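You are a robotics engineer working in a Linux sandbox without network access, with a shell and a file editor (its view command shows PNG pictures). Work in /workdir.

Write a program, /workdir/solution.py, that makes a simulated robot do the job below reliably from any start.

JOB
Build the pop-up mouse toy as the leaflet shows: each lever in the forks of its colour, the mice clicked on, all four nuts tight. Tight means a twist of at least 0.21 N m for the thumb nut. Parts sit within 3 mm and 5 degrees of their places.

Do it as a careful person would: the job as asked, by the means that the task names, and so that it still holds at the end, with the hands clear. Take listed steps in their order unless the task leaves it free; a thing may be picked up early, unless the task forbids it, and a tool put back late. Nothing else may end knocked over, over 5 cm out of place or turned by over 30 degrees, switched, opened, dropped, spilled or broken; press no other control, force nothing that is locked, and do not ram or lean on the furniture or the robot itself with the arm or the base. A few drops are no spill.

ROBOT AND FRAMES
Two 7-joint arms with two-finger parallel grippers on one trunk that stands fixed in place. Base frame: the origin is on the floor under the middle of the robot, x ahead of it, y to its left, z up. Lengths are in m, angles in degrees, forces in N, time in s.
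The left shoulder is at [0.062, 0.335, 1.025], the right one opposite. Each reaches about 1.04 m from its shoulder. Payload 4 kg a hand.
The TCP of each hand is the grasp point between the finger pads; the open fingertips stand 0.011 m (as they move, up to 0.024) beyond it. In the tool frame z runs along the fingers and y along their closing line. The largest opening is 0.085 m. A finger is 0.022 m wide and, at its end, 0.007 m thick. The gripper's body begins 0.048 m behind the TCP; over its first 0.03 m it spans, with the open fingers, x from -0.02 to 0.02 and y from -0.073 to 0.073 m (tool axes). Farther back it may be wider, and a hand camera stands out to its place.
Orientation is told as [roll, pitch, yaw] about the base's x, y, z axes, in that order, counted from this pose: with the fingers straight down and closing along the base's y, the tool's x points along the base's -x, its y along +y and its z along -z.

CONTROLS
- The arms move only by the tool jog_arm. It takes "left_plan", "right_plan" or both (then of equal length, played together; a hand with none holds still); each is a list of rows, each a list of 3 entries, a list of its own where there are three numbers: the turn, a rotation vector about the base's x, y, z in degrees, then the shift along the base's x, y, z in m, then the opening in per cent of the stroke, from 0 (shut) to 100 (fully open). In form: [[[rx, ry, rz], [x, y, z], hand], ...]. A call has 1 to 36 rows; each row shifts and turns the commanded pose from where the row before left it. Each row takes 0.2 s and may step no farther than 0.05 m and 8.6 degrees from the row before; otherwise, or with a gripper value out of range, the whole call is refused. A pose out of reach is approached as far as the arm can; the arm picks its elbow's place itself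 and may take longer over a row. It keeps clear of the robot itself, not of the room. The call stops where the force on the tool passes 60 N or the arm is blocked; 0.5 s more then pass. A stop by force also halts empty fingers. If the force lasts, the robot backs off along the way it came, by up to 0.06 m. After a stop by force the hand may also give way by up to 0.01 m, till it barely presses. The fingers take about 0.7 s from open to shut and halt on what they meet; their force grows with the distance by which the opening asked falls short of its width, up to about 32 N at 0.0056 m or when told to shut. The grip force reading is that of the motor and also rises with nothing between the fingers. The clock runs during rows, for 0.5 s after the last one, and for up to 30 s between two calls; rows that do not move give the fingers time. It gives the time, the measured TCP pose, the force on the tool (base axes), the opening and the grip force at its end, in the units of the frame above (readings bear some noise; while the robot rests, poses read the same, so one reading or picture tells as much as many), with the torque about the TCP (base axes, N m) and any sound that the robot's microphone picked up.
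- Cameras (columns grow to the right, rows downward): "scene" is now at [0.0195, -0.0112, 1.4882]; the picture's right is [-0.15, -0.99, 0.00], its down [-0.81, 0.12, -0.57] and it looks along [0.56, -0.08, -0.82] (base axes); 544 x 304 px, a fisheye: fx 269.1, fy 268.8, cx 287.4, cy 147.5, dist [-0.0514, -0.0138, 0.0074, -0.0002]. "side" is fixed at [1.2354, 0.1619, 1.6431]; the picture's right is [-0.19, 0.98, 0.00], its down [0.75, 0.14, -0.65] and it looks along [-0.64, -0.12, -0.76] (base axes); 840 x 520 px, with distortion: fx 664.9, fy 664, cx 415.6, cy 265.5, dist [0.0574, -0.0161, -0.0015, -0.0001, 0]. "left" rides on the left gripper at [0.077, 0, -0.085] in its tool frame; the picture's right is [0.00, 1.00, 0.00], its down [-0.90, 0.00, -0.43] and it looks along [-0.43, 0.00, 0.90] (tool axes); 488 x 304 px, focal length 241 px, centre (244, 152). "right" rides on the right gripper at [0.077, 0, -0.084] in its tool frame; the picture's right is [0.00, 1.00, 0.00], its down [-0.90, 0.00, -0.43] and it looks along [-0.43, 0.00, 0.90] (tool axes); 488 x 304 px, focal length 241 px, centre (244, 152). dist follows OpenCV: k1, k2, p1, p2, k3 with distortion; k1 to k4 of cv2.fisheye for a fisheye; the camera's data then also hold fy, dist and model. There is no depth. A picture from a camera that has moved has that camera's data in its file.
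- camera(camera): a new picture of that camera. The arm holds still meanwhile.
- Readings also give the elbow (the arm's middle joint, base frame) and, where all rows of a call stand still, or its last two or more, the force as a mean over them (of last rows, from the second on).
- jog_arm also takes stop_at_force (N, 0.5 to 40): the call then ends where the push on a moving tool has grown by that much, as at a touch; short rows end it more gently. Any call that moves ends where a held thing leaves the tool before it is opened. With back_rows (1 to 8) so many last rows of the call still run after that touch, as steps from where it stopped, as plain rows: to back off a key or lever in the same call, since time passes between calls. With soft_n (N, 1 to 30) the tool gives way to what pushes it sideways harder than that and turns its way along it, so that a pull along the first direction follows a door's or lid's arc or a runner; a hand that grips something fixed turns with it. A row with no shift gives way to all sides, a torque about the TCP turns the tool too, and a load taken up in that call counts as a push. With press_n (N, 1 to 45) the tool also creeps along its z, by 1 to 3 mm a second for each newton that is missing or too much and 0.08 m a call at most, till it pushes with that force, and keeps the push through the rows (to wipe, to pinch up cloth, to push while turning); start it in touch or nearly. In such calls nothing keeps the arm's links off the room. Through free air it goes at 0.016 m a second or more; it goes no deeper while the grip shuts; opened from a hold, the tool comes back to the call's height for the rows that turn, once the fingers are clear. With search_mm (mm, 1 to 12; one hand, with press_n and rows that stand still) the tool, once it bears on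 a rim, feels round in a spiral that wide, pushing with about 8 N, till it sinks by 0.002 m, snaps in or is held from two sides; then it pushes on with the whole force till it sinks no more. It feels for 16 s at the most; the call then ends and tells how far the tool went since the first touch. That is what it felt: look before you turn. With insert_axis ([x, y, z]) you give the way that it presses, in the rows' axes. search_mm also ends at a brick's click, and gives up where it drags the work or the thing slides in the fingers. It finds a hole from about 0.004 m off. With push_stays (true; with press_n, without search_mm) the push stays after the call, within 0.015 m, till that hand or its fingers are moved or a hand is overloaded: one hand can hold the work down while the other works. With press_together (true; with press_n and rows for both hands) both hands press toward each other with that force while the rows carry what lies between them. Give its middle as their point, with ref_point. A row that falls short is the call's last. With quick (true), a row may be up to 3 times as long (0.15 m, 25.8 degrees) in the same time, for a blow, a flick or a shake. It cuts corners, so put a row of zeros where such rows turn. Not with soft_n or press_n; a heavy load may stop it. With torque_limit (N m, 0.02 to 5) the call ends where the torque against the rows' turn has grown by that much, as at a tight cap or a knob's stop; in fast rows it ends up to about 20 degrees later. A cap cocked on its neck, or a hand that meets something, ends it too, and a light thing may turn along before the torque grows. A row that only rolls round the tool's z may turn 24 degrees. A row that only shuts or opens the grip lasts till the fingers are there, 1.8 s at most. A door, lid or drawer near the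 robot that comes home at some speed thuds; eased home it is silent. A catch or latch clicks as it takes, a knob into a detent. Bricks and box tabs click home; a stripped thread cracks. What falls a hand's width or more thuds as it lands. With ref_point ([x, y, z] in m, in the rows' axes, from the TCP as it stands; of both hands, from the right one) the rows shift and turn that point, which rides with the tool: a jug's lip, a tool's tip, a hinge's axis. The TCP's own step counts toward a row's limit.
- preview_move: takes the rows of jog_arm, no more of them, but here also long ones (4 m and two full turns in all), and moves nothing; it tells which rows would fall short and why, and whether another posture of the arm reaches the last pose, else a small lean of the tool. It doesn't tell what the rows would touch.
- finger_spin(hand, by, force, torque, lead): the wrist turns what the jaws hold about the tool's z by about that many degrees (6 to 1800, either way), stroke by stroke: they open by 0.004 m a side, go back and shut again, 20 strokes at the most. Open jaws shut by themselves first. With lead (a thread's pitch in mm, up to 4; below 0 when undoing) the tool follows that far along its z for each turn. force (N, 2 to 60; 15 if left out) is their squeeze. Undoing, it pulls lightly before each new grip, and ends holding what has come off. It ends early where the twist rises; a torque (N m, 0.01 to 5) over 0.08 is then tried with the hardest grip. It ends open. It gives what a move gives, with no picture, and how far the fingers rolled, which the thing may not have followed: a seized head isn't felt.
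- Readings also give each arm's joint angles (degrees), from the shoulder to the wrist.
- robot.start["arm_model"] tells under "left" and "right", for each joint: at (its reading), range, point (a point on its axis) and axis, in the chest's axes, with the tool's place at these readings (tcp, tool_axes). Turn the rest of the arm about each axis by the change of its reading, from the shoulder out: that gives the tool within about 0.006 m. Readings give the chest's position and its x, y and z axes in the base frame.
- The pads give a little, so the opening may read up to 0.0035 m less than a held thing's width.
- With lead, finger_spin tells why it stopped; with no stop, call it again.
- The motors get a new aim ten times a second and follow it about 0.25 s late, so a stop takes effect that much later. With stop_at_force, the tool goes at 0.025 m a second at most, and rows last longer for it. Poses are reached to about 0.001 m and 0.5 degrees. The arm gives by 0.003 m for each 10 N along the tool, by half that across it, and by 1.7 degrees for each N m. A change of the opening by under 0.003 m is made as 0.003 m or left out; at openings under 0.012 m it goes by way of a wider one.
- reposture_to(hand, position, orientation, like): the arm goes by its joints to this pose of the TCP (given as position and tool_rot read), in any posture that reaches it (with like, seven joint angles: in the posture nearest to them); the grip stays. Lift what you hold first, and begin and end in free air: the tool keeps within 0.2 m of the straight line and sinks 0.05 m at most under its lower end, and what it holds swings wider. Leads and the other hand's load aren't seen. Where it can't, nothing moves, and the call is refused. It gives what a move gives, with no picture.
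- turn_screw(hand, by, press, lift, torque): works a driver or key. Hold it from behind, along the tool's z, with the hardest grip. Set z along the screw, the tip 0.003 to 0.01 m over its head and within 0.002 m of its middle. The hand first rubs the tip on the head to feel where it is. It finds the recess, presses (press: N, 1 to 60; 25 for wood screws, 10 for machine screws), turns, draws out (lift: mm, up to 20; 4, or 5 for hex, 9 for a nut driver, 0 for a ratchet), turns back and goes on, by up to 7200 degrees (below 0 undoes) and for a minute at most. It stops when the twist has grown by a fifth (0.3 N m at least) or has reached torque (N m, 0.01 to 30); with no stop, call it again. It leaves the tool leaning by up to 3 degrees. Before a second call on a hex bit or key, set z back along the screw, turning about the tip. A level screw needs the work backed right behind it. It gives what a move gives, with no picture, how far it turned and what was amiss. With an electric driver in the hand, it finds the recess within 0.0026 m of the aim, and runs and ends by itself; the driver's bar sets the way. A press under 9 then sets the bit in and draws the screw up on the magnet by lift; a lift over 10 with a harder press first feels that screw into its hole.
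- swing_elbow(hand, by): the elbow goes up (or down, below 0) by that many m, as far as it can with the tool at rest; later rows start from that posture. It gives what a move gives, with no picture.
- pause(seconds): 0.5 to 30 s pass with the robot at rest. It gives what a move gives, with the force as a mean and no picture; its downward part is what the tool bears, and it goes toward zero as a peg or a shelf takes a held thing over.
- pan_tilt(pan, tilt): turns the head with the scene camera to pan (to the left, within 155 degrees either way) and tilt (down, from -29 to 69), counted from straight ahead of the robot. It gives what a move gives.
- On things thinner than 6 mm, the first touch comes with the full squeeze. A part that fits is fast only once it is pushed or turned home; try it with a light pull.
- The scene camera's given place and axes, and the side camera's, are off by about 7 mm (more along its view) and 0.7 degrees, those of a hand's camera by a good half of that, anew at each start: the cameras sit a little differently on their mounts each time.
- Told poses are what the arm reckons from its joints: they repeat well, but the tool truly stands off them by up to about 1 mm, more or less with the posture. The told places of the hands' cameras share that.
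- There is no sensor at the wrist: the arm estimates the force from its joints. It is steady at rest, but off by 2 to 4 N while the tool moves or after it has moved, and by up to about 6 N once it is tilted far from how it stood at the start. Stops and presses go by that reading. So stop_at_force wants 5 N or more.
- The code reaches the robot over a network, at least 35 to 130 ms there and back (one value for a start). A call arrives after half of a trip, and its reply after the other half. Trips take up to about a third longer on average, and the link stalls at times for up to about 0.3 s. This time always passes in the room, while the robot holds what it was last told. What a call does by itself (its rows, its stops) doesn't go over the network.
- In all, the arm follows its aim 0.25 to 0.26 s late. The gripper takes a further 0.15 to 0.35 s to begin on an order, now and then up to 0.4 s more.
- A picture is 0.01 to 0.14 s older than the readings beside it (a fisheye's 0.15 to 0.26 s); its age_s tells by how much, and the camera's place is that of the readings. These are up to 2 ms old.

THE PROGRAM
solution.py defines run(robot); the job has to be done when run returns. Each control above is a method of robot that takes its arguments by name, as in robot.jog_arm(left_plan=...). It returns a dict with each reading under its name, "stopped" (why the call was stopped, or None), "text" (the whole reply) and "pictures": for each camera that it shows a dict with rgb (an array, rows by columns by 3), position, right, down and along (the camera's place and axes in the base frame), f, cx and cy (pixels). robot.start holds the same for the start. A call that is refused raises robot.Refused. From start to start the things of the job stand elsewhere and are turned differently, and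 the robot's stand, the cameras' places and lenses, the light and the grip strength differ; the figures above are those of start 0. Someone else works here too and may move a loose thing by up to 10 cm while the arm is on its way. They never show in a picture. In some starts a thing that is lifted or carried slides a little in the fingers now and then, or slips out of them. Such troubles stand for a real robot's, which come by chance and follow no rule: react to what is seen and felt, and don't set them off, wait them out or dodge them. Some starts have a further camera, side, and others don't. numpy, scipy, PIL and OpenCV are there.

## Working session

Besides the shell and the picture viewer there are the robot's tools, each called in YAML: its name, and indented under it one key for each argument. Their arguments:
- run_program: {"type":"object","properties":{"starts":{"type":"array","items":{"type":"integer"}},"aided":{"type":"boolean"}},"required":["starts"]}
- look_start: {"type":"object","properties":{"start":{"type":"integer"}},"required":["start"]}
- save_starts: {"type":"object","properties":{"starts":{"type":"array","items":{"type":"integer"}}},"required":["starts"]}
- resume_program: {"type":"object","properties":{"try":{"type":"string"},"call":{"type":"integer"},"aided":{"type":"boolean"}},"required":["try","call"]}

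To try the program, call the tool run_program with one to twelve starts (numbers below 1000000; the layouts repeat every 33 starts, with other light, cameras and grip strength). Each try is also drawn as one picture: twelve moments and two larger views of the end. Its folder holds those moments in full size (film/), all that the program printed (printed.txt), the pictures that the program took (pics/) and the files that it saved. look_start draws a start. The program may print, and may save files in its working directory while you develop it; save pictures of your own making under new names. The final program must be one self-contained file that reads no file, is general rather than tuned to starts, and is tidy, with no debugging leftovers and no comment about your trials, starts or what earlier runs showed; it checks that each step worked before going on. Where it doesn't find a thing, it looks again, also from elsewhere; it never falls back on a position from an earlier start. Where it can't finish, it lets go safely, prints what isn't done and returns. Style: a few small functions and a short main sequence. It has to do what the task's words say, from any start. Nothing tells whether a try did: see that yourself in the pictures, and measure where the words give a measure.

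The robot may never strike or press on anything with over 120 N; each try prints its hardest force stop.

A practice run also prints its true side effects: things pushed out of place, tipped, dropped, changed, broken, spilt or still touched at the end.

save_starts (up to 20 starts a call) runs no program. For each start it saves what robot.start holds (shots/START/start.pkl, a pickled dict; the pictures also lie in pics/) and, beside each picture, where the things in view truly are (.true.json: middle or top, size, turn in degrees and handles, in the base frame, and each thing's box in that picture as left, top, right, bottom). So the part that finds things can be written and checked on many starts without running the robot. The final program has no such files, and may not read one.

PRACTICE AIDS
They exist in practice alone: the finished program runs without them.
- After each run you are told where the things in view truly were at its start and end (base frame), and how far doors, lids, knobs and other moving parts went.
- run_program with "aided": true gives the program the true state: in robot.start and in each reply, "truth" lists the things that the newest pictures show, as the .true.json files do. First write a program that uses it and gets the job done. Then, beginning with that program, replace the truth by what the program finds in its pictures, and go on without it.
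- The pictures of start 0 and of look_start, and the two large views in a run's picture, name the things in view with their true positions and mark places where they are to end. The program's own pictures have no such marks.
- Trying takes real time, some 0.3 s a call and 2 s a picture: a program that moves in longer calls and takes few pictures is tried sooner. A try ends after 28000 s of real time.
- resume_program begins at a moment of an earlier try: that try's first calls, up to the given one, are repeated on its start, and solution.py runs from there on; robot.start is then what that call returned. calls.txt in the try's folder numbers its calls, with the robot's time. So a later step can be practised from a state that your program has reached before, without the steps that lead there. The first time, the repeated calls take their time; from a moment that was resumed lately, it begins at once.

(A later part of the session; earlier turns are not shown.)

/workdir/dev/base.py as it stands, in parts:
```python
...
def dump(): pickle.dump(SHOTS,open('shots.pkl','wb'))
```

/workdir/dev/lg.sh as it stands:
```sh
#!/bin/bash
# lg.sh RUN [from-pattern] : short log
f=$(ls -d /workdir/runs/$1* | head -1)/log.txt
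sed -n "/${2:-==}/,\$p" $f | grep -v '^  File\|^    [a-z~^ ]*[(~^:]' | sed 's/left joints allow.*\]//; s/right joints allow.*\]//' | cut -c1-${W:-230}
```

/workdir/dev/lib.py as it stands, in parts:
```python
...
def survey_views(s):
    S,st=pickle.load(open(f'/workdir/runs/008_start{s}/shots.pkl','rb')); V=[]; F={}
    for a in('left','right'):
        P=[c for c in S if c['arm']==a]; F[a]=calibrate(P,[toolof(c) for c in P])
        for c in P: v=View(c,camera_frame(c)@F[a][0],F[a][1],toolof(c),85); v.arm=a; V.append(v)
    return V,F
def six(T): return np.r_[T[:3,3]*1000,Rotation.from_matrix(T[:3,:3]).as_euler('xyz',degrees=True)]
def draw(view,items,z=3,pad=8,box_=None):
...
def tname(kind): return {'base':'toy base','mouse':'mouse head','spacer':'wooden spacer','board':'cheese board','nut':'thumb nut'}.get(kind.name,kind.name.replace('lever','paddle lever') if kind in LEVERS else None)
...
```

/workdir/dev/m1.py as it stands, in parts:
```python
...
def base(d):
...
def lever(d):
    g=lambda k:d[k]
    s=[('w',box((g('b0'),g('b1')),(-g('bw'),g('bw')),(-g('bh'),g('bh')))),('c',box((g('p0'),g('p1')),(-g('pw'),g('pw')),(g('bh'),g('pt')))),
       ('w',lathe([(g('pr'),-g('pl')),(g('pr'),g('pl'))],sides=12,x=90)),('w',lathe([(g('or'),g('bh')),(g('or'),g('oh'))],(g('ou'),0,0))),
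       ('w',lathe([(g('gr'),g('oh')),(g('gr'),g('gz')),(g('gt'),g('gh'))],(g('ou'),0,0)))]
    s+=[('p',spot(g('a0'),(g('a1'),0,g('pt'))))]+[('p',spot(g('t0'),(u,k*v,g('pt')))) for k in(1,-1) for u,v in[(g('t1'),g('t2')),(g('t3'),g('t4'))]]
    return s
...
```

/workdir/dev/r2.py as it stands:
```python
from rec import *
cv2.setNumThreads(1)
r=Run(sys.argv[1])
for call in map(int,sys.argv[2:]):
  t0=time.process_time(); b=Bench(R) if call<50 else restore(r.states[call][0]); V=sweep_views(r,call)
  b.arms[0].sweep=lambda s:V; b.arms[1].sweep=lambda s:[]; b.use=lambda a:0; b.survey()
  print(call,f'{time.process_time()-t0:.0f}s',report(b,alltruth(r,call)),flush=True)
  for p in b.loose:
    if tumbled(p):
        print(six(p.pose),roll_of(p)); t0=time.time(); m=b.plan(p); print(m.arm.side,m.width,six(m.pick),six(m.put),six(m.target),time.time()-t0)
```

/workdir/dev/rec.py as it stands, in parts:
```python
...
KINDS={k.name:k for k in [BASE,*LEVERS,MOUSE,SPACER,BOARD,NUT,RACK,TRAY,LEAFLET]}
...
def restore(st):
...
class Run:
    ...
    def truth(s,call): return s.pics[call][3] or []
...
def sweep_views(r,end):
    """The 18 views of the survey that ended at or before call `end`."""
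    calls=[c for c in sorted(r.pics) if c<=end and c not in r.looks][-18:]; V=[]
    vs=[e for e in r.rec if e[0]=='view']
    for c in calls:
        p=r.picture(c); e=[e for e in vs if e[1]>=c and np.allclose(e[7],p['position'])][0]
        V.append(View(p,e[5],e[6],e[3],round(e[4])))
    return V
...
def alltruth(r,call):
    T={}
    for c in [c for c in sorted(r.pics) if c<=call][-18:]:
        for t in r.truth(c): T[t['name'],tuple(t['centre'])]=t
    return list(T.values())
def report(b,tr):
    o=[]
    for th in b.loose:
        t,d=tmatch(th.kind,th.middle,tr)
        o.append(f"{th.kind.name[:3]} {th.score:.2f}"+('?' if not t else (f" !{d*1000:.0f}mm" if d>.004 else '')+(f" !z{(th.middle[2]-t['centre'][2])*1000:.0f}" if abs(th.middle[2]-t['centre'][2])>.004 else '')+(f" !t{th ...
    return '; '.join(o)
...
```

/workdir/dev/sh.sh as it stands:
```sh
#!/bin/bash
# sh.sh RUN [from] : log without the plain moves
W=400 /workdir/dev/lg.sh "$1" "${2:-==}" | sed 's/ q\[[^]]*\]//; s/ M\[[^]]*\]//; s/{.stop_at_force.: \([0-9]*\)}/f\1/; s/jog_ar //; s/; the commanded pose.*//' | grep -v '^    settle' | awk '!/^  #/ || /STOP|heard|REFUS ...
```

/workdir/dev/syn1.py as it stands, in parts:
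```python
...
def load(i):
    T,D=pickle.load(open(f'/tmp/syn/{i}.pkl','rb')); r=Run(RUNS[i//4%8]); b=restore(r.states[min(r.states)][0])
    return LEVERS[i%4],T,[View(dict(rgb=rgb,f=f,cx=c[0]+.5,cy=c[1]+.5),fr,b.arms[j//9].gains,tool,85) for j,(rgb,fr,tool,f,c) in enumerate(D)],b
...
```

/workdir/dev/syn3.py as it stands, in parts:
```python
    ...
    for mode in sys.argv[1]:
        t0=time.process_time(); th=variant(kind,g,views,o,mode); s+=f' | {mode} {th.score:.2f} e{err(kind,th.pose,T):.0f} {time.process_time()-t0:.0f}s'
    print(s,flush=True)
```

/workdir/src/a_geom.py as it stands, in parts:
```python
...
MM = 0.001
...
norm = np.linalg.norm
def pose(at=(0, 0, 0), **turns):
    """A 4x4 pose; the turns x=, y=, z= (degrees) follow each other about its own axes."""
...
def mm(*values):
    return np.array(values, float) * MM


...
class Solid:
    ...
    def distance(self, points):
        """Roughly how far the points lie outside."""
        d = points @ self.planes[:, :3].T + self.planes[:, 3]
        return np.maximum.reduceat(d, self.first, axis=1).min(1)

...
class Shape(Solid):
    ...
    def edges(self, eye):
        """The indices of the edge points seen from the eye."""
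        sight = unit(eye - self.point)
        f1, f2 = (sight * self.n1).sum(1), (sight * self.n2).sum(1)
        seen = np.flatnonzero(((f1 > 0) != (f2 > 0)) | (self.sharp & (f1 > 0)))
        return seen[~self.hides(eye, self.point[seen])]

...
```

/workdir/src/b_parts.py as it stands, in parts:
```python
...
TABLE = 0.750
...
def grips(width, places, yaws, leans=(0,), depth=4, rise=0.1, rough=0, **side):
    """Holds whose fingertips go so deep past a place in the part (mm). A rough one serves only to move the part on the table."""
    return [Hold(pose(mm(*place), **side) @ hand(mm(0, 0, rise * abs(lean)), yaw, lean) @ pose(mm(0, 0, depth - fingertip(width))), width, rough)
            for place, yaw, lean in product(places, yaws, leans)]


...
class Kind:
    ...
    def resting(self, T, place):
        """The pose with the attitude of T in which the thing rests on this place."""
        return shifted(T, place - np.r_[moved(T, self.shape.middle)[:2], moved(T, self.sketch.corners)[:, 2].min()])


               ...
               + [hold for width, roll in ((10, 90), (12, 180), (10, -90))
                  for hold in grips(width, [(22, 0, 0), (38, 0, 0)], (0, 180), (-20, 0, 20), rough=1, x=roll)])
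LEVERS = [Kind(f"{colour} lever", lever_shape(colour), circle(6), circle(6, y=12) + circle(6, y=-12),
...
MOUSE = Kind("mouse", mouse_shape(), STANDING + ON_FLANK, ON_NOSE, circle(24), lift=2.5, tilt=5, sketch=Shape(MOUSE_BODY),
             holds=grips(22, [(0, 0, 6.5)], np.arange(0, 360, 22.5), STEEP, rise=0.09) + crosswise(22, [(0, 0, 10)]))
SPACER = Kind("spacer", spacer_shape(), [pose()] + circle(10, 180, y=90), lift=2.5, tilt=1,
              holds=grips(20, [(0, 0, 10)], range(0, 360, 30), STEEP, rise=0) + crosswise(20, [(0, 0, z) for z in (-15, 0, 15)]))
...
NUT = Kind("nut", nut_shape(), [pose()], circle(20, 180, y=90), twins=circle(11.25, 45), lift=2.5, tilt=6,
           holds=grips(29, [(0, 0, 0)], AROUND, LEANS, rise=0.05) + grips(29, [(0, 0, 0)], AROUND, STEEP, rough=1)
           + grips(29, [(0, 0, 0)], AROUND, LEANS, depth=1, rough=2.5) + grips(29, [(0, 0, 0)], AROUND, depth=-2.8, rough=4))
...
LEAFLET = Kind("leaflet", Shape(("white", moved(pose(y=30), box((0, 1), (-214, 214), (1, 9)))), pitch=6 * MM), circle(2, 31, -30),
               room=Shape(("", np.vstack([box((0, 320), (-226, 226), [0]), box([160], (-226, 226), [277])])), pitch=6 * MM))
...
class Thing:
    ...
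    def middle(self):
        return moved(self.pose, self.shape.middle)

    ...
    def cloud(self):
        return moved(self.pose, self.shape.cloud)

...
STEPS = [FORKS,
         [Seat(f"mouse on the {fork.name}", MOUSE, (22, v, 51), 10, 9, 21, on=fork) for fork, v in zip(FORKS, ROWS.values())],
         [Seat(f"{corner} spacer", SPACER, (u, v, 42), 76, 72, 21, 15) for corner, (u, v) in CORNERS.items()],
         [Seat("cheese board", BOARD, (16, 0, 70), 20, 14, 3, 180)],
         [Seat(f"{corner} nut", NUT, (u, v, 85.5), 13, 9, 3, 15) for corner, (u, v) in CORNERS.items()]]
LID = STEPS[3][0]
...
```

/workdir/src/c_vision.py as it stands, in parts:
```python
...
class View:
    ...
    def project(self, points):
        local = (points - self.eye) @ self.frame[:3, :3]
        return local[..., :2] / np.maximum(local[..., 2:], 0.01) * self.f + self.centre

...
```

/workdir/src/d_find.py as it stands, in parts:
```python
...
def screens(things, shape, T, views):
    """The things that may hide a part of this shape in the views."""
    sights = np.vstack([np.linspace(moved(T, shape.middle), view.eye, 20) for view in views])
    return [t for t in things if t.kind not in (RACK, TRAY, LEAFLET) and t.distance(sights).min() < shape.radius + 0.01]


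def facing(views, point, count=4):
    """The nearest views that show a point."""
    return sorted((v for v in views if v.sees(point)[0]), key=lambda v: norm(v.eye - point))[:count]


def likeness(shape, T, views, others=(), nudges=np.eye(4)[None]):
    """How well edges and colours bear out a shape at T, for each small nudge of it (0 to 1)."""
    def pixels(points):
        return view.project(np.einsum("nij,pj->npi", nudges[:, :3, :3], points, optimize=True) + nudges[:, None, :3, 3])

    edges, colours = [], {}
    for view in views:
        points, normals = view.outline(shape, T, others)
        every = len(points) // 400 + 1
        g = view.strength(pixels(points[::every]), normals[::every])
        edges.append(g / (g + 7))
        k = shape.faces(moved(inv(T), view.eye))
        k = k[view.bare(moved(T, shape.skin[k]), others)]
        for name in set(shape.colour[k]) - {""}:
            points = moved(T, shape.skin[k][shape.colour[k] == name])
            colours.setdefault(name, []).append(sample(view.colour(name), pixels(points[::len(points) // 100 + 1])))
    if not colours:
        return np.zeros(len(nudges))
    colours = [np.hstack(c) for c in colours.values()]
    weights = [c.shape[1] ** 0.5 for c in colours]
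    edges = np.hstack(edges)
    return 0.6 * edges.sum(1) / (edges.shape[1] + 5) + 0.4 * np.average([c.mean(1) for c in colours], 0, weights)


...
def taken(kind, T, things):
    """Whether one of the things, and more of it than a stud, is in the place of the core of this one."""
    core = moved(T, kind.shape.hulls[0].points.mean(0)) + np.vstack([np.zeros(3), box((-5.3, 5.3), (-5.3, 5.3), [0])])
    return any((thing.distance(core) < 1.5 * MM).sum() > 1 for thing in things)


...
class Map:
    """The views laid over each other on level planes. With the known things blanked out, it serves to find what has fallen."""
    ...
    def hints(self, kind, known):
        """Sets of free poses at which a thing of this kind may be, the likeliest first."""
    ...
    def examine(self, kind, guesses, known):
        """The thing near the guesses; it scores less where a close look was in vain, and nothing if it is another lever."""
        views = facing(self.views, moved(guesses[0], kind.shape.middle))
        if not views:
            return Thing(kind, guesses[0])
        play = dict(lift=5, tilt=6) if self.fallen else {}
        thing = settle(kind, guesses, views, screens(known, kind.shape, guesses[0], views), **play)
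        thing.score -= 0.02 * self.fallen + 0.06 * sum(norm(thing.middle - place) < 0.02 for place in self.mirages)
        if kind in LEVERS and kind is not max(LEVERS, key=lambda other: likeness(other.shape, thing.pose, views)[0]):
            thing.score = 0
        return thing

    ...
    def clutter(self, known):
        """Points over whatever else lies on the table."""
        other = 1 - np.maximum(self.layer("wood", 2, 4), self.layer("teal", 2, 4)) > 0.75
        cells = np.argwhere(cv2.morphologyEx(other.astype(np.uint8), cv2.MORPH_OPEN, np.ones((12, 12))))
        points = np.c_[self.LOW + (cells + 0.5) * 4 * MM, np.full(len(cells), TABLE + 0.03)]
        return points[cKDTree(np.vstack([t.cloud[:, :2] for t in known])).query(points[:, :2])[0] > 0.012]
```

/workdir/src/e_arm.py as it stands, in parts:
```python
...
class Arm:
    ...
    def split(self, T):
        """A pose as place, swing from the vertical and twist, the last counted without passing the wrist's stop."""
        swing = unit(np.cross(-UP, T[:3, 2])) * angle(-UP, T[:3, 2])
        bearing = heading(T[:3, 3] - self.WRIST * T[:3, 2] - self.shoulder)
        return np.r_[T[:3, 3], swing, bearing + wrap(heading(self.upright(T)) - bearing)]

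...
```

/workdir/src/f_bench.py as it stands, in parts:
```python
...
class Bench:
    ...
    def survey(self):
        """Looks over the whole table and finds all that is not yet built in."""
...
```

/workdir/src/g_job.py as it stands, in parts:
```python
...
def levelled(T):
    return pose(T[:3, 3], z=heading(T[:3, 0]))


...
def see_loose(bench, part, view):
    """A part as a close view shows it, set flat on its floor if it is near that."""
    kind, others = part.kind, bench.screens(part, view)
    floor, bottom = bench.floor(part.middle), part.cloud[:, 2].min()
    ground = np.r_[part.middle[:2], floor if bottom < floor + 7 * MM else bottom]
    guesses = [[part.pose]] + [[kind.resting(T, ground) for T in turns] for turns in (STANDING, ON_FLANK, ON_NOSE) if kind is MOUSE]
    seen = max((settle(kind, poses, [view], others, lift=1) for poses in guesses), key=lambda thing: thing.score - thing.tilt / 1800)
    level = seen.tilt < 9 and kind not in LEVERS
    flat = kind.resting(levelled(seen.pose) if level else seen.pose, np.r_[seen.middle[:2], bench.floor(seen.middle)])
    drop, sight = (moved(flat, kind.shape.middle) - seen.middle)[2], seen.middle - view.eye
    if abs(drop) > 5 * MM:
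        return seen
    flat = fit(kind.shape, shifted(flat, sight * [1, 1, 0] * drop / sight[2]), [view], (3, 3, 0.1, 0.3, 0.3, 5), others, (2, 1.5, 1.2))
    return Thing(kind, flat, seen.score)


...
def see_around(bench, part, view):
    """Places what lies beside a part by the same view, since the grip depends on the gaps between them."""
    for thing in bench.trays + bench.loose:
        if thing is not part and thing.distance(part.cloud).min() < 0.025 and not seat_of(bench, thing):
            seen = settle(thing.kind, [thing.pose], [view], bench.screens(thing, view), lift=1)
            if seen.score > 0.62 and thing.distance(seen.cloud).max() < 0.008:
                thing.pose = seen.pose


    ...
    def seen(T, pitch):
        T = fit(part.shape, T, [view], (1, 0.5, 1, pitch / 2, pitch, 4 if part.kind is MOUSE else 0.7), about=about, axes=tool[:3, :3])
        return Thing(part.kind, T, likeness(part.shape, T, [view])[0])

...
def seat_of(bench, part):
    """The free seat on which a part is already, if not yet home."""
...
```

```bash
cd /workdir/dev && export OMP_NUM_THREADS=1 OPENBLAS_NUM_THREADS=1 && (python r2.py 019_start161 44 266 > /tmp/a.txt 2>&1 &  python r2.py 019_start161 222 310 > /tmp/b.txt 2>&1; wait); cat /tmp/a.txt /tmp/b.txt; cat q7.py
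```

```text
44 70s boa 0.93; red 0.77; gre 0.78; blu 0.71 t59; whi 0.74; nut 0.80; nut 0.73 !71mm; nut 0.73 !263mm !z5; nut 0.73; spa 0.82; spa 0.80; spa 0.79; spa 0.77; mou 0.69 !5mm t99; mou 0.64 t100; mou 0.62 t102; mou 0.58
266 22s boa 0.93; blu 0.64 t89; whi 0.71; nut 0.82; nut 0.76 !71mm; nut 0.75 !266mm !z6; nut 0.74; spa 0.83; spa 0.82; spa 0.81; spa 0.79; mou 0.65 !5mm t99; mou 0.65; mou 0.64 t101; mou 0.58 !5mm
[ 487.06 -220.89  767.84  -88.94    5.1    82.67] -88.93514379429703
Traceback (most recent call last):
  File "/workdir/dev/r2.py", line 10, in <module>
    print(six(p.pose),roll_of(p)); t0=time.time(); m=b.plan(p); print(m.arm.side,m.width,six(m.pick),six(m.put),six(m.target),time.time()-t0)
                                                     ~~~~~~^^^
  File "/workdir/src/f_bench.py", line 160, in plan
    return self.shove(part, obstacles)
           ~~~~~~~~~~^^^^^^^^^^^^^^^^^
  File "/workdir/src/f_bench.py", line 199, in shove
    raise Mishap(f"no way to move the {part.kind.name}")
lib.Mishap: no way to move the blue lever
222 68s boa 0.94; whi 0.72; nut 0.79 !266mm !z5; nut 0.75 !71mm; nut 0.73; nut 0.72; spa 0.83; spa 0.80; spa 0.79; spa 0.78; mou 0.70; mou 0.67 !4mm t100; mou 0.64 t102; mou 0.62; blu 0.66 t91
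[ 487.31 -221.04  769.4   -91.39    5.33   82.66] -91.39451317203631
right 10 [ 489.48 -204.16  788.69 -180.     14.67  -97.34] [533.69 209.84 784.85 134.61  14.34  75.91] [548.03 225.   769.79 -46.39   0.   -90.  ] 0.5289485454559326
310 71s boa 0.94; whi 0.72; nut 0.74; nut 0.74 !266mm !z6; nut 0.74; nut 0.72 !71mm; spa 0.83; spa 0.80; spa 0.79; spa 0.79; mou 0.68 !5mm t98; mou 0.67; mou 0.62 t102; mou 0.59; blu 0.73 t90
[ 487.34 -220.71  769.62  -90.35    5.22   82.59] -90.35497472097607
right 10 [ 490.39 -197.18  787.54 -180.     -5.22  -97.41] [ 535.   -258.12  784.01  135.35    0.     -0.  ] [ 557.   -272.17  769.78  -45.35    0.    180.  ] 0.33998727798461914
from lib import *
for s in map(int,sys.argv[1:]):
    t0=time.time(); V,F=survey_views(s); tr=truth(s%33); M=Map(V,(.34,-.7),(1.02,.7)); known=[]; o=[]
    for kind,n in [(LEAFLET,1),(RACK,1),(TRAY,1),(BASE,1),(BOARD,1),*[(k,1) for k in LEVERS],(NUT,4),(SPACER,4),(MOUSE,4)]:
        f=M.find(kind,n,known); known+=f
        e=[]
        for th in f:
            t,d=tmatch(kind,th.middle,tr)
            e.append(f"{th.score:.2f}"+('' if not t or (d>.025 and kind is NUT) else (f"!{d*1000:.0f}mm" if d>.004 else '')+(f"!t{tilt(th.pose):.0f}/{t['tilt']}" if min(abs(tilt(th.pose)-t['tilt']),abs(180-tilt(th.pose)-t['tilt']) if kind is SPACER else 99)>5 else '')))
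        o.append(kind.name[:3]+' '+' '.join(e)+(' MISSING' if len(f)<n else ''))
    cl=M.clutter(known)
    pickle.dump(([(t.kind.name,t.pose,t.score) for t in known],cl),open(f'/workdir/dev/world{s}.pkl','wb'))
    print(s,'|'.join(o),len(cl),f'{time.time()-t0:.0f}s',flush=True)
```

```bash
cd /workdir/dev && export OMP_NUM_THREADS=1 OPENBLAS_NUM_THREADS=1 && grep -n "^survey" ../runs/019_start152/log.txt | tr ';' '\n' | grep "spacer 0\|^[0-9]" | cut -c1-120; A=1 W=200 ./sh.sh 019_start152 "rear left spacer" | head -30; python - <<'E'
from rec import *
r=Run('019_start152'); print([c for c in r.looks if 450<c<470])
E
```

```text
29:survey 180s leaflet 0.70 [894.8 25.3 751.5 -0.5 -0.2 2.6]
 spacer 0.80 [799.1 -112.4 777.1 -0.4 -0.5 -2.7]
 spacer 0.73 [534.4 -351.8 782.6 0.1 -0.1 0.8]
 spacer 0.73 [640.3 -264.1 782.4 -0.0 0.1 -13.4]
 spacer 0.73 [640.3 -328.0 782.7 0.1 0.1 -2.9]
421:survey 94s leaflet 0.78 [895.4 20.6 751.5 -0.4 -0.1 2.7]
 spacer 0.77 [640.3 -328.0 783.1 -0.1 -0.4 -8.7]
 spacer 0.76 [534.2 -351.8 782.8 -0.0 0.0 6.8]
 spacer 0.75 [640.3 -264.3 782.9 -0.2 -0.0 1.1]
 spacer 0.73 [799.3 -113.0 777.1 -1.1 -0.6 -1.3]
469:survey 94s leaflet 0.72 [894.1 40.2 751.2 -0.1 0.0 2.9]
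 spacer 0.77 [640.3 -328.0 783.0 0.1 -0.1 -6.1]
 spacer 0.77 [534.2 -351.9 782.9 0.0 0.1 -12.1]
 spacer 0.76 [799.1 -112.5 776.6 -1.3 -0.4 0.5]
 spacer 0.74 [640.4 -264.0 783.1 0.1 0.2 -8.7]
832:survey 118s leaflet 0.74 [894.3 29.9 753.2 -0.3 0.1 2.7]
 spacer 0.77 [640.7 -264.2 782.8 -0.3 -0.2 -5.9]
 spacer 0.75 [640.1 -328.0 782.4 0.1 -0.2 5.0]
 spacer 0.75 [533.9 -352.0 782.7 -0.3 0.4 -9.7]
 spacer 0.71 [570.9 346.1 782.8 -0.0 -0.0 -13.0]
== rear left spacer (state at call 452, t1045)
- approach
plan 0.9s spacer right w20 pick [791.4 -110.5 803.5 -173.8 -8.7 -5.1] lean 11 put [706.9 108.4 820.1 -180.0 -19.9 45.1] lean 20 final True
  #453 t1054 l 21  p[399.9 560.2 1000.4] r[0.0 -0.2 -155.4] F[0.6 1.3 -0.5] g85.3  
  #454 t1059 r 19  p[791.9 -110.9 852.9] r[-6.0 8.5 174.9] F[0.5 0.1 -1.0] g85.3  
see_part spacer [788.4 -107.6 771.9 6.8 15.6 2.5] d[-4.3 -0.2 -2.2][0.6 4.4 5.3] err[-10.6 3.4 -6.1] yaw-142.5 tilt 17.0/0
see_around 0.0s
plan 1.0s spacer right w20 pick [786.2 -111.0 800.7 -173.2 -14.2 -1.0] lean 16 put [559.0 323.3 810.4 180.0 -30.0 60.0] lean 30 final False
- grip
  #456 t1062 r 4  p[786.3 -111.1 854.2] r[-6.9 14.2 179.3] F[-0.2 -0.1 0.7] g33.8  
  #457 t1063 r 2  p[786.3 -111.2 825.2] r[-6.9 14.1 178.8] F[-0.6 0.6 0.6] g33.8  
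  #458 t1065 r 8 f7 p[785.9 -110.8 800.6] r[-6.9 14.1 178.8] F[0.5 0.2 1.3] g33.8  
  #459 t1066 r 3  p[786.1 -110.9 801.0] r[-6.9 14.1 178.8] F[-0.1 -1.4 1.1] g18.4  
- set_down
  #460 t1071 r 19  p[559.1 323.5 841.2] r[-0.1 30.0 -120.1] F[-0.4 1.5 0.5] g18.4  
  #461 t1074 r 12 f6 p[559.4 323.6 809.7] r[-0.1 30.0 -120.1] F[0.3 1.2 0.8] g18.4  
- let_go
  #462 t1076 r 3  p[559.0 323.5 810.6] r[-0.1 29.9 -120.1] F[0.2 0.5 0.9] g34.6  
  #463 t1077 r 4  p[556.1 317.9 843.9] r[-0.1 29.9 -120.1] F[0.0 1.7 1.0] g34.6  
- approach
plan 1.6s spacer left w20 pick [564.0 332.0 813.1 180.0 0.0 30.0] lean 0 put [711.7 113.2 821.3 179.9 0.0 -44.9] lean 0 final True
  #464 t1084 r 26  p[399.6 -559.8 999.7] r[0.0 0.3 155.2] F[1.7 0.4 1.5] g34.6  
  #465 t1087 l 11  p[564.1 331.6 862.6] r[-0.2 -0.1 -150.2] F[-0.5 1.4 0.3] g85.3  
!! see_part: Mishap the spacer is not where it was
!! approach: Mishap the spacer is not where it was
!! build: Mishap the spacer is not where it was
- clear_hands
  #467 t1089 l 3  p[564.0 331.8 862.9] r[-0.2 -0.1 -150.2] F[-0.5 1.3 0.3] g85.3  
  #468 t1090 l 1  p[564.3 332.1 871.4] r[-0.2 -0.1 -150.2] F[-0.2 1.2 -0.2] g85.3  
  #469 t1092 repost l   p[399.6 559.9 1000.0] r[0.1 0.0 -154.8] F[-1.2 1.7 0.0] g85.3  
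[452, 455, 466]
```

```bash
cd /workdir && export OMP_NUM_THREADS=1 OPENBLAS_NUM_THREADS=1 && grep -h "see_around" runs/019_start152/log.txt runs/019_start162/log.txt runs/018_start1*/log.txt | grep -o "\(spacer\|mouse\|nut\|board\|[a-z]* lever\) d\[[^]]*\]\[[^]]*\]" | awk '{print}' | python -c "
import sys,re,numpy as np
for l in sys.stdin:
    n,a,b=re.match(r'(.*) d\[(.*)\]\[(.*)\]',l).groups(); a=np.array(a.split(),float); b=np.array(b.split(),float)
    if np.linalg.norm(a)>4.5 or (np.linalg.norm(b[:2])>3 and n!='mouse'): print(l.strip())
"; grep -h "see_around" runs/019_start152/log.txt runs/019_start162/log.txt | wc -l; cd dev; Z=1.5 python rec.py /tmp/o.png 019_start152 455
```

```text
nut d[-1.1 -2.4 1.6][-3.4 0.5 0.7]
spacer d[-4.1 2.7 -1.7][4.3 6.9 5.4]
spacer d[-2.4 2.4 -0.8][2.6 5.2 -9.5]
nut d[-1.0 -2.4 -3.4][-1.0 3.8 41.7]
58
```

View /tmp/o.png

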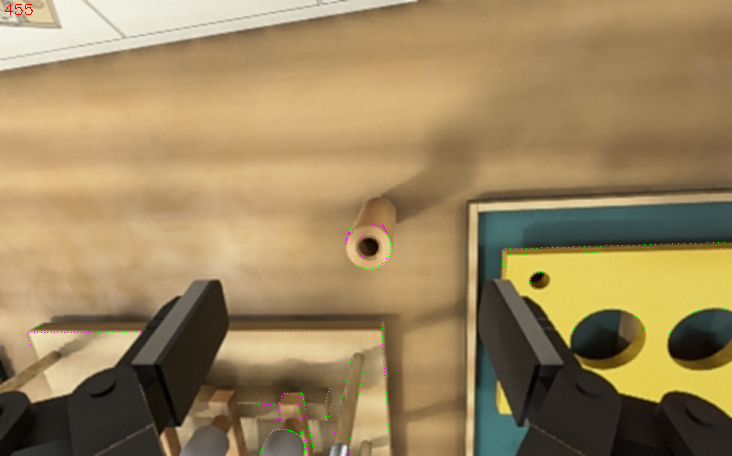

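```bash
cd /workdir && export OMP_NUM_THREADS=1 OPENBLAS_NUM_THREADS=1 && python - <<'E'
def sub(f,a,b):
    s=open(f).read(); assert s.count(a)==1,(f,a,s.count(a)); open(f,'w').write(s.replace(a,b))
f='src/g_job.py'
sub(f,'''bench.screens(thing, view), lift=1)
            if seen.score > 0.62 and''','''bench.screens(thing, view), lift=1, tilt=0.2)
            if seen.score > 0.62 and''')
sub(f,'''    guesses = [[part.pose]] + [[kind.resting(T, ground)''','''    guess = levelled(part.pose) if kind is SPACER and part.tilt < 25 else part.pose
    guesses = [[guess]] + [[kind.resting(T, ground)''')
sub('src/b_parts.py','''grips(width, [(22, 0, 0), (38, 0, 0)], (0, 180), (-20, 0, 20), rough=1, x=roll)''','''grips(width, [(u, 0, 0) for u in (-18, 17, 27, 37, 46)], (0, 180), range(-30, 31, 15), rough=1, x=roll)''')
E
cd dev; cat > q7.py <<'E'
from rec import *
cv2.setNumThreads(1)
for s in sys.argv[1:]:
    t0=time.process_time(); b=Bench(R)
    if '_' in s: r=Run(s); V=sweep_views(r,44); tr=alltruth(r,44)
    else: V,F=survey_views(int(s)); tr=truth(int(s)%33)
    b.arms[0].sweep=lambda s:V; b.arms[1].sweep=lambda s:[]; b.use=lambda a:0; b.survey()
    pickle.dump(([(t.kind.name,t.pose,t.score) for t in b.things],b.clutter.data),open(f'/workdir/dev/world{s}.pkl','wb'))
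    print(s,f'{time.process_time()-t0:.0f}s',len(b.loose),[round(float(t.score),2) for t in b.leaflet+b.trays],report(b,tr),flush=True)
E
(python q7.py 100 101 104 107 110 119 019_start152 019_start162 > /tmp/a.txt 2>&1 &  python q7.py 122 123 125 128 129 131 018_start138 018_start139 > /tmp/b.txt 2>&1; wait); cat /tmp/a.txt /tmp/b.txt
```

```text
Still running in the background as job /tmp/bash_jobs.1000/fbcea9401f88 (pid 8847).
```

```bash
cat /tmp/a.txt /tmp/b.txt; cat /workdir/dev/quick.py
```

```text
100 110s 17 [0.58, 0.77, 0.69] boa 0.89; red 0.76; gre 0.74 t13; blu 0.78; whi 0.71; nut 0.72; nut 0.71; nut 0.67 !263mm !z6; nut 0.63 !141mm !z6; spa 0.82; spa 0.79; spa 0.78; spa 0.69 t89; mou 0.72 t100; mou 0.65 t88; mou 0.64 t100; mou 0.60
101 115s 17 [0.69, 0.72, 0.68] boa 0.89; red 0.72; gre 0.74; blu 0.77; whi 0.68 !z-23 !t177/0; nut 0.69; nut 0.66 !149mm; nut 0.65 !72mm !z-6; nut 0.64; spa 0.79; spa 0.78; spa 0.77; spa 0.74; mou 0.69 t90; mou 0.65 t101; mou 0.64 t103; mou 0.60
104 109s 17 [0.69, 0.78, 0.72] boa 0.93; red 0.75; gre 0.73; blu 0.78; whi 0.71; nut 0.74 !138mm; nut 0.74 !190mm !z-5; nut 0.74; nut 0.64; spa 0.80; spa 0.78; spa 0.76; spa 0.76; mou 0.64 t99; mou 0.64 t87; mou 0.62; mou 0.62 t100
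107 108s 17 [0.69, 0.78, 0.69] boa 0.88; red 0.78; gre 0.72; blu 0.79; whi 0.72; nut 0.71; spa 0.75; spa 0.74; spa 0.67; spa 0.66; mou 0.66 t99; mou 0.63 t89; mou 0.61 t101; mou 0.59; nut 0.61 !92mm !t4/27; nut 0.61 !t21/27; nut 0.57 !177mm !z6
110 70s 17 [0.59, 0.74, 0.69] boa 0.92; red 0.75; gre 0.75; blu 0.76 t17; whi 0.71; nut 0.71 !100mm !t21/0; nut 0.70 t24; nut 0.69 !64mm !t2/22; nut 0.62; spa 0.78; spa 0.78; spa 0.77; spa 0.76; mou 0.59; mou 0.59 t88; mou 0.58 t89; mou 0.58 t103
119 64s 17 [0.7, 0.73, 0.62] boa 0.73; red 0.78; gre 0.73 t15; blu 0.77; whi 0.68; nut 0.71 t19; nut 0.65 !109mm !t1/24; nut 0.64; nut 0.62 !69mm; spa 0.75; spa 0.75; spa 0.72; spa 0.71; mou 0.67 t97; mou 0.63 t100; mou 0.62 t86; mou 0.61
019_start152 77s 17 [0.7, 0.77, 0.65] boa 0.92; red 0.77; gre 0.76 t15; blu 0.77; whi 0.71; nut 0.76 !70mm; nut 0.75; nut 0.73 !108mm !t1/24; nut 0.70 t21; spa 0.80; spa 0.73; spa 0.73; spa 0.73; mou 0.70 t99; mou 0.64 t101; mou 0.61 t87; mou 0.59
019_start162 78s 17 [0.72, 0.77, 0.69] boa 0.90; red 0.76; gre 0.72; blu 0.76; whi 0.71; nut 0.79; nut 0.78 !81mm; nut 0.72 !70mm !t1/23; nut 0.68 t21; spa 0.76; spa 0.74; spa 0.74; spa 0.73; mou 0.68 !t82/90; mou 0.65 t75; mou 0.64 t100; mou 0.59
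122 86s 17 [0.6, 0.77, 0.66] boa 0.88; red 0.73; gre 0.75; blu 0.74; whi 0.77; nut 0.71; nut 0.71 !120mm; nut 0.68 !171mm !z6; nut 0.66; spa 0.74; spa 0.71; spa 0.67; spa 0.67; mou 0.69 t101; mou 0.60 t102; mou 0.60 t90; mou 0.60
123 120s 17 [0.53, 0.75, 0.67] boa 0.91; red 0.73; gre 0.78; blu 0.77; whi 0.72; nut 0.72 !159mm !z5; nut 0.71; nut 0.67 !279mm; nut 0.65; spa 0.79; spa 0.75; spa 0.75; spa 0.68; mou 0.67 t98; mou 0.66 t101; mou 0.63 !4mm t88; mou 0.61
125 106s 17 [0.59, 0.76, 0.71] boa 0.94; red 0.76; gre 0.71 t36; blu 0.78 t17; whi 0.71; nut 0.72 !81mm !z-5; nut 0.68; nut 0.66 !69mm; nut 0.63; spa 0.81; spa 0.81; spa 0.79; spa 0.78; mou 0.64 t101; mou 0.64 t87; mou 0.62 t89; mou 0.62
128 102s 17 [0.63, 0.76, 0.7] boa 0.93; red 0.76; gre 0.76; blu 0.74 t59; whi 0.70; nut 0.78; nut 0.72; nut 0.72 !72mm; nut 0.67 !263mm !z5; spa 0.79; spa 0.79; spa 0.79; spa 0.76; mou 0.67 t98; mou 0.65 t98; mou 0.64; mou 0.64 t100
129 89s 17 [0.8, 0.71] boa 0.92; red 0.79; gre 0.75; blu 0.80; whi 0.75; nut 0.79; nut 0.74 t24; nut 0.73 !79mm; nut 0.71 !71mm !t3/23; spa 0.82; spa 0.82; spa 0.81; spa 0.77; mou 0.73 !t82/90; mou 0.69 t69; mou 0.65 t100; mou 0.63
131 79s 17 [0.76, 0.74, 0.68] boa 0.88; red 0.74; gre 0.70; blu 0.72; whi 0.70; nut 0.74; nut 0.74 !187mm !t1/24; nut 0.72 !56mm; nut 0.69 t23; spa 0.78; spa 0.77; spa 0.74; spa 0.70; mou 0.64 t90; mou 0.61 t99; mou 0.61 t104; mou 0.58
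018_start138 116s 17 [0.69, 0.75, 0.7] boa 0.91; red 0.71; gre 0.68; blu 0.71; whi 0.68; nut 0.72 !143mm; nut 0.69; nut 0.69 !163mm; nut 0.66; spa 0.77; spa 0.76; spa 0.74; spa 0.69; mou 0.62 t101; mou 0.60 !t97/103; mou 0.60 t99; mou 0.63 !199mm !z32 !t90/103
018_start139 89s 17 [0.55, 0.74, 0.68] boa 0.89 !5mm; red 0.74; gre 0.73 t12; blu 0.74; whi 0.72; nut 0.71 !167mm !z-6; nut 0.69 !63mm !t18/0; nut 0.64 !5mm; nut 0.62 !5mm; spa 0.77 !5mm; spa 0.74; spa 0.72 !5mm; spa 0.63; mou 0.64 !t83/90; mou 0.64 t100; mou 0.61 t103; mou 0.59
MEASURE = True
_screw, _inspect = screw_home, inspect
def screw_home(bench, arm, seat, T):
    if MEASURE and seat is STEPS[4][0]:
        _screw(bench, arm, seat, T)
        arm.move(shifted(arm.aim, -UP * 0.035), step=0.01, rest=2); arm.set_opening(0); _log('MEASURE'); arm.follow([], rest=3, loaded=True)
        for k in range(10): arm.move(turned(arm.aim, -UP * 1.0, arm.aim[:3, 3]), rest=3, loaded=True)
        arm.move(arm.tool, rest=3, loaded=True); arm.set_opening(41); arm.rise(0.035); _log('MEASURED'); return
    _log('- quick spin'); part = arm.held
    arm.call("finger_spin", hand=arm.side, by=360, lead=1.25); arm.aim = arm.tool; part.fast, arm.held = True, None
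    arm.set_opening(arm.width + 12); arm.rise(0.035)
def inspect(bench, arm, part, seat):
    return _inspect(bench, arm, part, seat) or (seat.kind is NUT and seat_of(bench, part) is seat)
```

```bash
cd /workdir && export OMP_NUM_THREADS=1 OPENBLAS_NUM_THREADS=1 && python - <<'E'
def sub(f,a,b):
    s=open(f).read(); assert s.count(a)==1,(f,a,s.count(a)); open(f,'w').write(s.replace(a,b))
sub('src/d_find.py','''    return 0.6 * edges.sum(1) / (edges.shape[1] + 5) + 0.4 * np.average([c.mean(1) for c in colours], 0, weights)
''','''    sunk = TABLE - 4 * MM - ((nudges @ T)[:, 2, :3] @ shape.corners.T).min(1) - (nudges @ T)[:, 2, 3]
    return 0.6 * edges.sum(1) / (edges.shape[1] + 5) + 0.4 * np.average([c.mean(1) for c in colours], 0, weights) - 10 * sunk.clip(0)
''')
E
cd dev; grep -m1 "^survey" ../runs/018_start138/log.txt | tr ';' '\n' | grep mouse; cat > /tmp/m.py <<'E'
import sys; sys.path.insert(0,'/workdir/dev')
from rec import *
cv2.setNumThreads(1)
s=sys.argv[1]; kind=KINDS[sys.argv[2]]
if '_' in s: r=Run(s); V=sweep_views(r,44); tr=alltruth(r,44)
else: V,F=survey_views(int(s)); tr=truth(int(s)%33)
W=[Thing(KINDS[n],T,sc) for n,T,sc in pickle.load(open(f'/workdir/dev/world{s}.pkl','rb'))[0]]
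known=[t for t in W if t.kind is not kind] if kind is not LEAFLET else []
print([(t['name'],t['centre'],t['tilt']) for t in tr if t['name']==tname(kind) or 'leaf' in t['name'] and kind is LEAFLET])
top=Map(V,[])
for g in islice(top.hints(kind,known),int(sys.argv[3])):
    th=top.examine(kind,g,known); print(six(g[0]).round(),f'{th.score:.2f}',six(th.pose).round())
E
(python /tmp/m.py 129 leaflet 5 > /tmp/a.txt 2>&1; python /tmp/m.py 101 "white lever" 3 >> /tmp/a.txt 2>&1 ) &  python /tmp/m.py 018_start138 mouse 10 > /tmp/b.txt 2>&1; wait; cat /tmp/a.txt /tmp/b.txt
```

```text
 mouse 0.62 [654.7 419.4 766.8 -101.1 7.9 -103.5]
 mouse 0.60 [734.9 492.1 760.9 -97.4 12.6 -8.3]
 mouse 0.60 [545.0 1.7 762.4 -99.5 -17.6 -21.9]
 mouse 0.52 [620.1 347.3 755.5 -0.7 1.0 -7.7]
[]
[951.  82. 750.   0.   0.  -8.] 0.44 [945.  82. 750.  -0.   0.  -5.]
[955. 110. 750.   0.   0.  -8.] 0.41 [949. 110. 748.   0.   0.  -5.]
[963.  10. 750.   0.   0.   0.] 0.43 [969.  20. 749.  -0.   0.  -3.]
[955. 130. 750.   0.   0.  -8.] 0.43 [952. 138. 748.   0.  -0.  -5.]
[943. -17. 750.   0.   0. -10.] 0.39 [932. -20. 748.  -0.   0.  -7.]
[('white paddle lever', [0.604, 0.447, 0.78], 0)]
[593. 446. 765.   0.   0.   0.] 0.66 [595. 447. 767.  -1.   0.   0.]
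[ 778.   -6.  765.    0.    0. -120.] 0.50 [ 775.   -6.  764.  -90.    1. -105.]
[400. 439. 765.   0.   0. -78.] 0.50 [403. 448. 765.  82.   3. -82.]
[('mouse head', [0.736, 0.504, 0.76], 103), ('mouse head', [0.62, 0.347, 0.768], 0), ('mouse head', [0.667, 0.416, 0.765], 103), ('mouse head', [0.55, 0.013, 0.76], 103)]
[621. 347. 752.   0.   0.   0.] 0.52 [620. 347. 755.  -1.   1.  -8.]
[ 539. -203.  752.    0.    0.    0.] 0.48 [ 552. -199.  758.  -23.   85.  179.]
[735. 501. 752.   0.   0.   0.] 0.60 [735. 492. 761. -97.  -0.  -8.]
[663. 419. 752.   0.   0.   0.] 0.62 [ 655.  419.  767. -101.    7. -104.]
[ 539. -343.  752.    0.    0.    0.] 0.45 [ 539. -356.  762.  110.   85. -147.]
[549.  11. 752.   0.   0.   0.] 0.60 [ 545.    2.  762. -100.  -18.  -22.]
[549. 361. 752.   0.   0.   0.] 0.46 [558. 365. 754. -83.  47. 135.]
[577. 437. 752.   0.   0.   0.] 0.29 [567. 437. 757.  88.   3. 103.]
[ 609. -169.  752.    0.    0.    0.] 0.45 [ 610. -166.  752.   77.   19.   -4.]
[729. 191. 752.   0.   0.   0.] 0.29 [ 729.  182.  759.  101.   60. -173.]
```

```bash
cd /workdir/dev && export OMP_NUM_THREADS=1 OPENBLAS_NUM_THREADS=1 && cat > /tmp/m.py <<'E'
import sys; sys.path.insert(0,'/workdir/dev')
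from rec import *
s='018_start138'; r=Run(s); V=sweep_views(r,44)
W=[Thing(KINDS[n],T,sc) for n,T,sc in pickle.load(open(f'/workdir/dev/world{s}.pkl','rb'))[0]]
ph=W[-1]; print(six(ph.pose),[(t.kind.name,round(t.distance(ph.cloud).min()*1000)) for t in W[:-1] if t.distance(ph.cloud).min()<.04])
ims=[]
for p in (ph,Thing(MOUSE,pose(mm(620,347,755.5),z=-8))):
  for v in facing(V,p.middle,4):
    q=v.project(p.middle[None])[0].astype(int); ims.append(cv2.resize(draw(v,[(p.shape,p.pose)],5,box_=(max(q[0]-30,0),max(q[1]-30,0),q[0]+30,q[1]+30)),(300,300)))
  while len(ims)%4: ims.append(ims[0]*0)
cv2.imwrite('/tmp/o.png',np.vstack([np.hstack(ims[i:i+4]) for i in range(0,len(ims),4)]))
E
python /tmp/m.py
```

```text
[346.94 -31.41 792.24 -89.04  77.   -27.56] []
```

View /tmp/o.png

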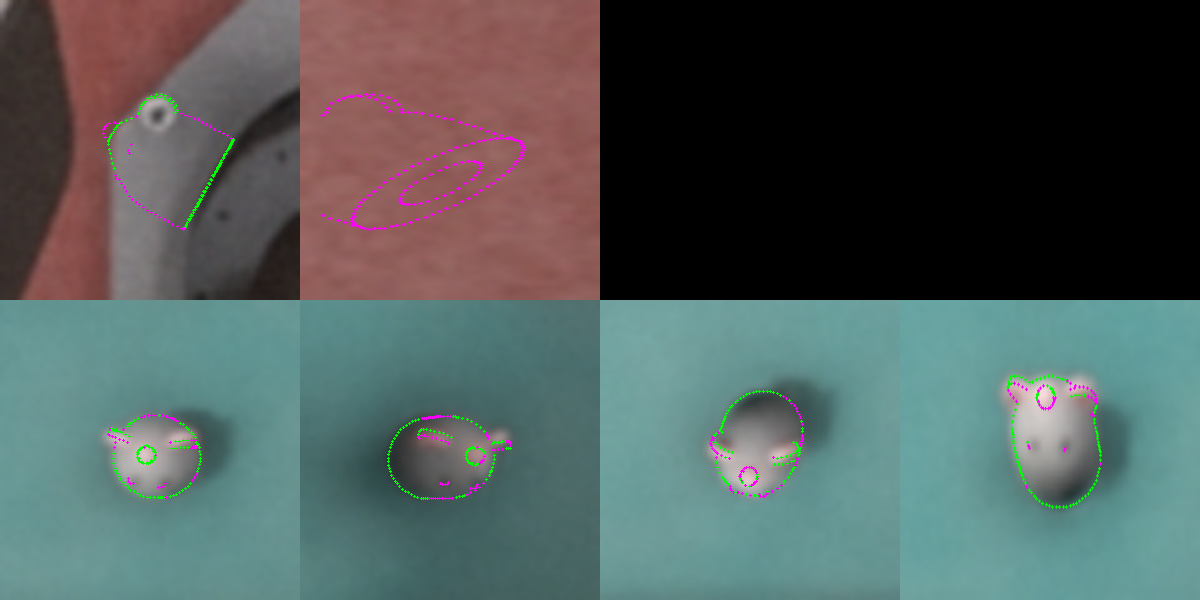

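```bash
cd /workdir && export OMP_NUM_THREADS=1 OPENBLAS_NUM_THREADS=1 && python - <<'E'
def sub(f,a,b):
    s=open(f).read(); assert s.count(a)==1,(f,a,s.count(a)); open(f,'w').write(s.replace(a,b))
sub('src/d_find.py','''        """The thing near the guesses; it scores less where a close look was in vain, and nothing if it is another lever."""''',
'''        """The thing near the guesses; it scores less in mid-air or where a close look was in vain, and nothing if it is another lever."""''')
sub('src/d_find.py','''        thing.score -= 0.02 * self.fallen + 0.06''','''        afloat = self.fallen and thing.cloud[:, 2].min() > TABLE + 6 * MM and all(t.distance(thing.cloud).min() > 5 * MM for t in known)
        thing.score -= 0.02 * self.fallen + 0.12 * afloat + 0.06''')
E
cd dev; cat > /tmp/m.py <<'E'
import sys; sys.path.insert(0,'/workdir/dev')
from rec import *
cv2.setNumThreads(1)
r=Run('019_start137'); print(sorted(r.states))
for call,before in ((732,505),(852,732)):
  b=restore(r.states[before][0]); V=sweep_views(r,call); b.arms[0].sweep=lambda s:V; b.arms[1].sweep=lambda s:[]; b.use=lambda a:0; b.survey()
  print(call,[(six(t.pose).round(),round(t.score,2),getattr(seat_of(b,t),'name',None)) for t in b.loose])
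E
(python q7.py 018_start138 101 > /tmp/a.txt 2>&1 &  python /tmp/m.py > /tmp/b.txt 2>&1; wait); cat /tmp/a.txt /tmp/b.txt; for l in 681 955 1107; do sed -n "$((l-2)),$((l))p" ../runs/019_start137/log.txt | grep ^survey | tr ';' '\n' | grep nut; done
```

```text
018_start138 134s 17 [0.69, 0.75, 0.7] boa 0.91; red 0.71; gre 0.68; blu 0.71; whi 0.68; nut 0.72 !143mm; nut 0.69; nut 0.69 !163mm; nut 0.66; spa 0.77; spa 0.76; spa 0.74; spa 0.69; mou 0.62 t101; mou 0.60 !t97/103; mou 0.60 t99; mou 0.52
101 88s 17 [0.69, 0.72, 0.68] boa 0.89; red 0.72; gre 0.74; blu 0.77; whi 0.66; nut 0.69; nut 0.66 !149mm; nut 0.65 !72mm !z-6; nut 0.64; spa 0.79; spa 0.78; spa 0.77; spa 0.74; mou 0.68 t92; mou 0.64 t101; mou 0.64 t103; mou 0.60
[44, 71, 88, 105, 132, 147, 333, 505, 732, 852, 896, 1016, 1060]
732 [(array([648., 292., 769.,  -0.,  -0.,  -3.]), np.float64(0.74), None), (array([587., 474., 765.,  -2.,  12.,  80.]), np.float64(0.68), None), (array([645., 228., 769.,  -1.,   0.,  -3.]), np.float64(0.73), None), (array([651., 356., 769.,   1.,  -0.,  -3.]), np.float64(0.7), None), (array([ 520., -173.,  757.,   -2.,   -0.,  -25.]), np.float64(0.74), None), (array([ 467., -137.,  759.,    1.,    0.,   86.]), np.float64(0.72), None), (array([ 547., -310.,  763.,   -4.,   -1.,   62.]), np.float64(0.67), None), (array([ 778.,  471.,  762., -102.,   20.,  166.]), np.float64(0.63), None), (array([760.,  87., 762., -90.,  10., -95.]), np.float64(0.59), None), (array([427., 327., 762., 160.,  78., 110.]), np.float64(0.57), None), (array([538., 192., 764.,  20.,  77., 106.]), np.float64(0.51), None), (array([525., 362., 756.,  -1.,   0.,  -7.]), np.float64(0.49), None)]
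852 [(array([648., 292., 769.,  -0.,   0.,  -3.]), np.float64(0.73), None), (array([587., 474., 765.,  -1.,  12.,  80.]), np.float64(0.68), None), (array([645., 228., 769.,  -1.,   0.,  -3.]), np.float64(0.71), None), (array([651., 356., 769.,   0.,  -0.,  -3.]), np.float64(0.69), None), (array([ 520., -173.,  759.,   -0.,    1.,   20.]), np.float64(0.73), None), (array([ 470., -137.,  759.,    2.,   -1.,  131.]), np.float64(0.73), None), (array([ 547., -309.,  763.,   -0.,   -1.,   17.]), np.float64(0.67), None), (array([ 778.,  472.,  762., -102.,   17.,  169.]), np.float64(0.61), None), (array([760.,  87., 761., -86.,   9., -95.]), np.float64(0.59), None), (array([427., 327., 762., 116.,  69.,  64.]), np.float64(0.57), None), (array([525., 363., 756.,   1.,  -0.,  -4.]), np.float64(0.57), None), (array([ 533.,  172.,  802., -174.,   73., -102.]), np.float64(0.49), None)]
 nut 0.74 [623.9 43.8 835.6 -0.4 -0.3 -41.0]
 nut 0.69 [519.6 -173.4 758.4 -0.9 -0.1 -24.1]
 nut 0.68 [466.8 -136.9 758.8 1.4 0.0 85.2]
 nut 0.68 [546.6 -310.1 762.6 -3.0 0.1 62.4]
 nut 0.74 [519.7 -173.3 757.4 -1.2 0.7 20.2]
 nut 0.72 [466.7 -136.8 758.5 1.2 0.1 86.1]
 nut 0.66 [547.5 -309.6 763.0 -2.0 -4.9 16.6]
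 nut 0.73 [469.8 -137.4 758.6 1.2 1.9 40.9]
 nut 0.72 [519.8 -173.3 758.3 0.7 0.3 64.5]
 nut 0.67 [546.8 -309.4 763.1 0.0 -1.0 16.9]
 nut 0.50 [525.2 92.5 816.5 127.6 74.3 -157.1]
```

```bash
cd /workdir/dev && export OMP_NUM_THREADS=1 OPENBLAS_NUM_THREADS=1 && cat > /tmp/m.py <<'E'
import sys; sys.path.insert(0,'/workdir/dev')
from rec import *
cv2.setNumThreads(1)
r=Run('019_start137'); call=732
b=restore(r.states[call][0]); V=sweep_views(r,call); print(six(b.base.pose),[(s.name,six(t.pose).round()) for s,t in b.seated.items()])
top=Map(V,[],b.things)
for g in islice(top.hints(NUT,b.things),6):
    th=top.examine(NUT,g,b.things); print(six(g[0]).round(),f'{th.score:.2f}',six(th.pose).round(),taken(NUT,th.pose,b.things))
for s in STEPS[4]:
    th=top.examine(NUT,[b.base.pose@s.pose],b.things); print(s.name,f'{th.score:.2f}',six(th.pose).round(),[t.kind.name for t in b.things if taken(NUT,th.pose,[t])])
v=facing(V,b.base.middle)[0]
cv2.imwrite('/tmp/o.png',draw(v,[(t.shape,t.pose) for t in [b.base,b.seated[LID]]],4,pad=20))
E
python /tmp/m.py
```

```text
[ 508.91  112.76  749.84    0.06   -0.7  -108.01] [('rear left spacer', array([593.,  33., 793.,  -0.,   0., -50.])), ('rear right spacer', array([ 395.,   98.,  792.,    0.,   -1., -132.])), ('front left spacer', array([614.,  99., 792.,  -1.,   0., -24.])), ('front right spacer', array([ 416.,  163.,  791.,    0.,    0., -110.])), ('cheese board', array([ 504.,   99.,  820.,    0.,   -0., -108.]))]
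[609. 133. 808.   0.   0.   0.] 0.45 [594. 128. 759.  15.   9.  33.] True
[ 839. -229.  761.    0.    0.    0.] 0.30 [ 826. -218.  771.    1.   80.  105.] False
[543. 195. 761.   0.   0.   0.] 0.51 [538. 192. 764.  20.  77. 106.] False
[ 781. -683.  808.    0.    0.    0.] 0.45 [ 784. -690.  788.   77.   42.   89.] False
[ 519. -205.  761.    0.    0.    0.] 0.47 [ 520. -194.  760.   80.   61.   84.] False
[623. 119. 836.   0.   0.   0.] 0.32 [614. 113. 791. -15.  -1.  46.] True
rear left nut 0.74 [592.  33. 835.  -0.  -0. -46.] []
rear right nut 0.28 [394.  98. 833. -12.   4. -88.] []
front left nut 0.30 [ 612.   99.  814.   -4.    1. -113.] ['spacer']
front right nut 0.30 [407. 174. 813.   6. -16. -86.] []
```

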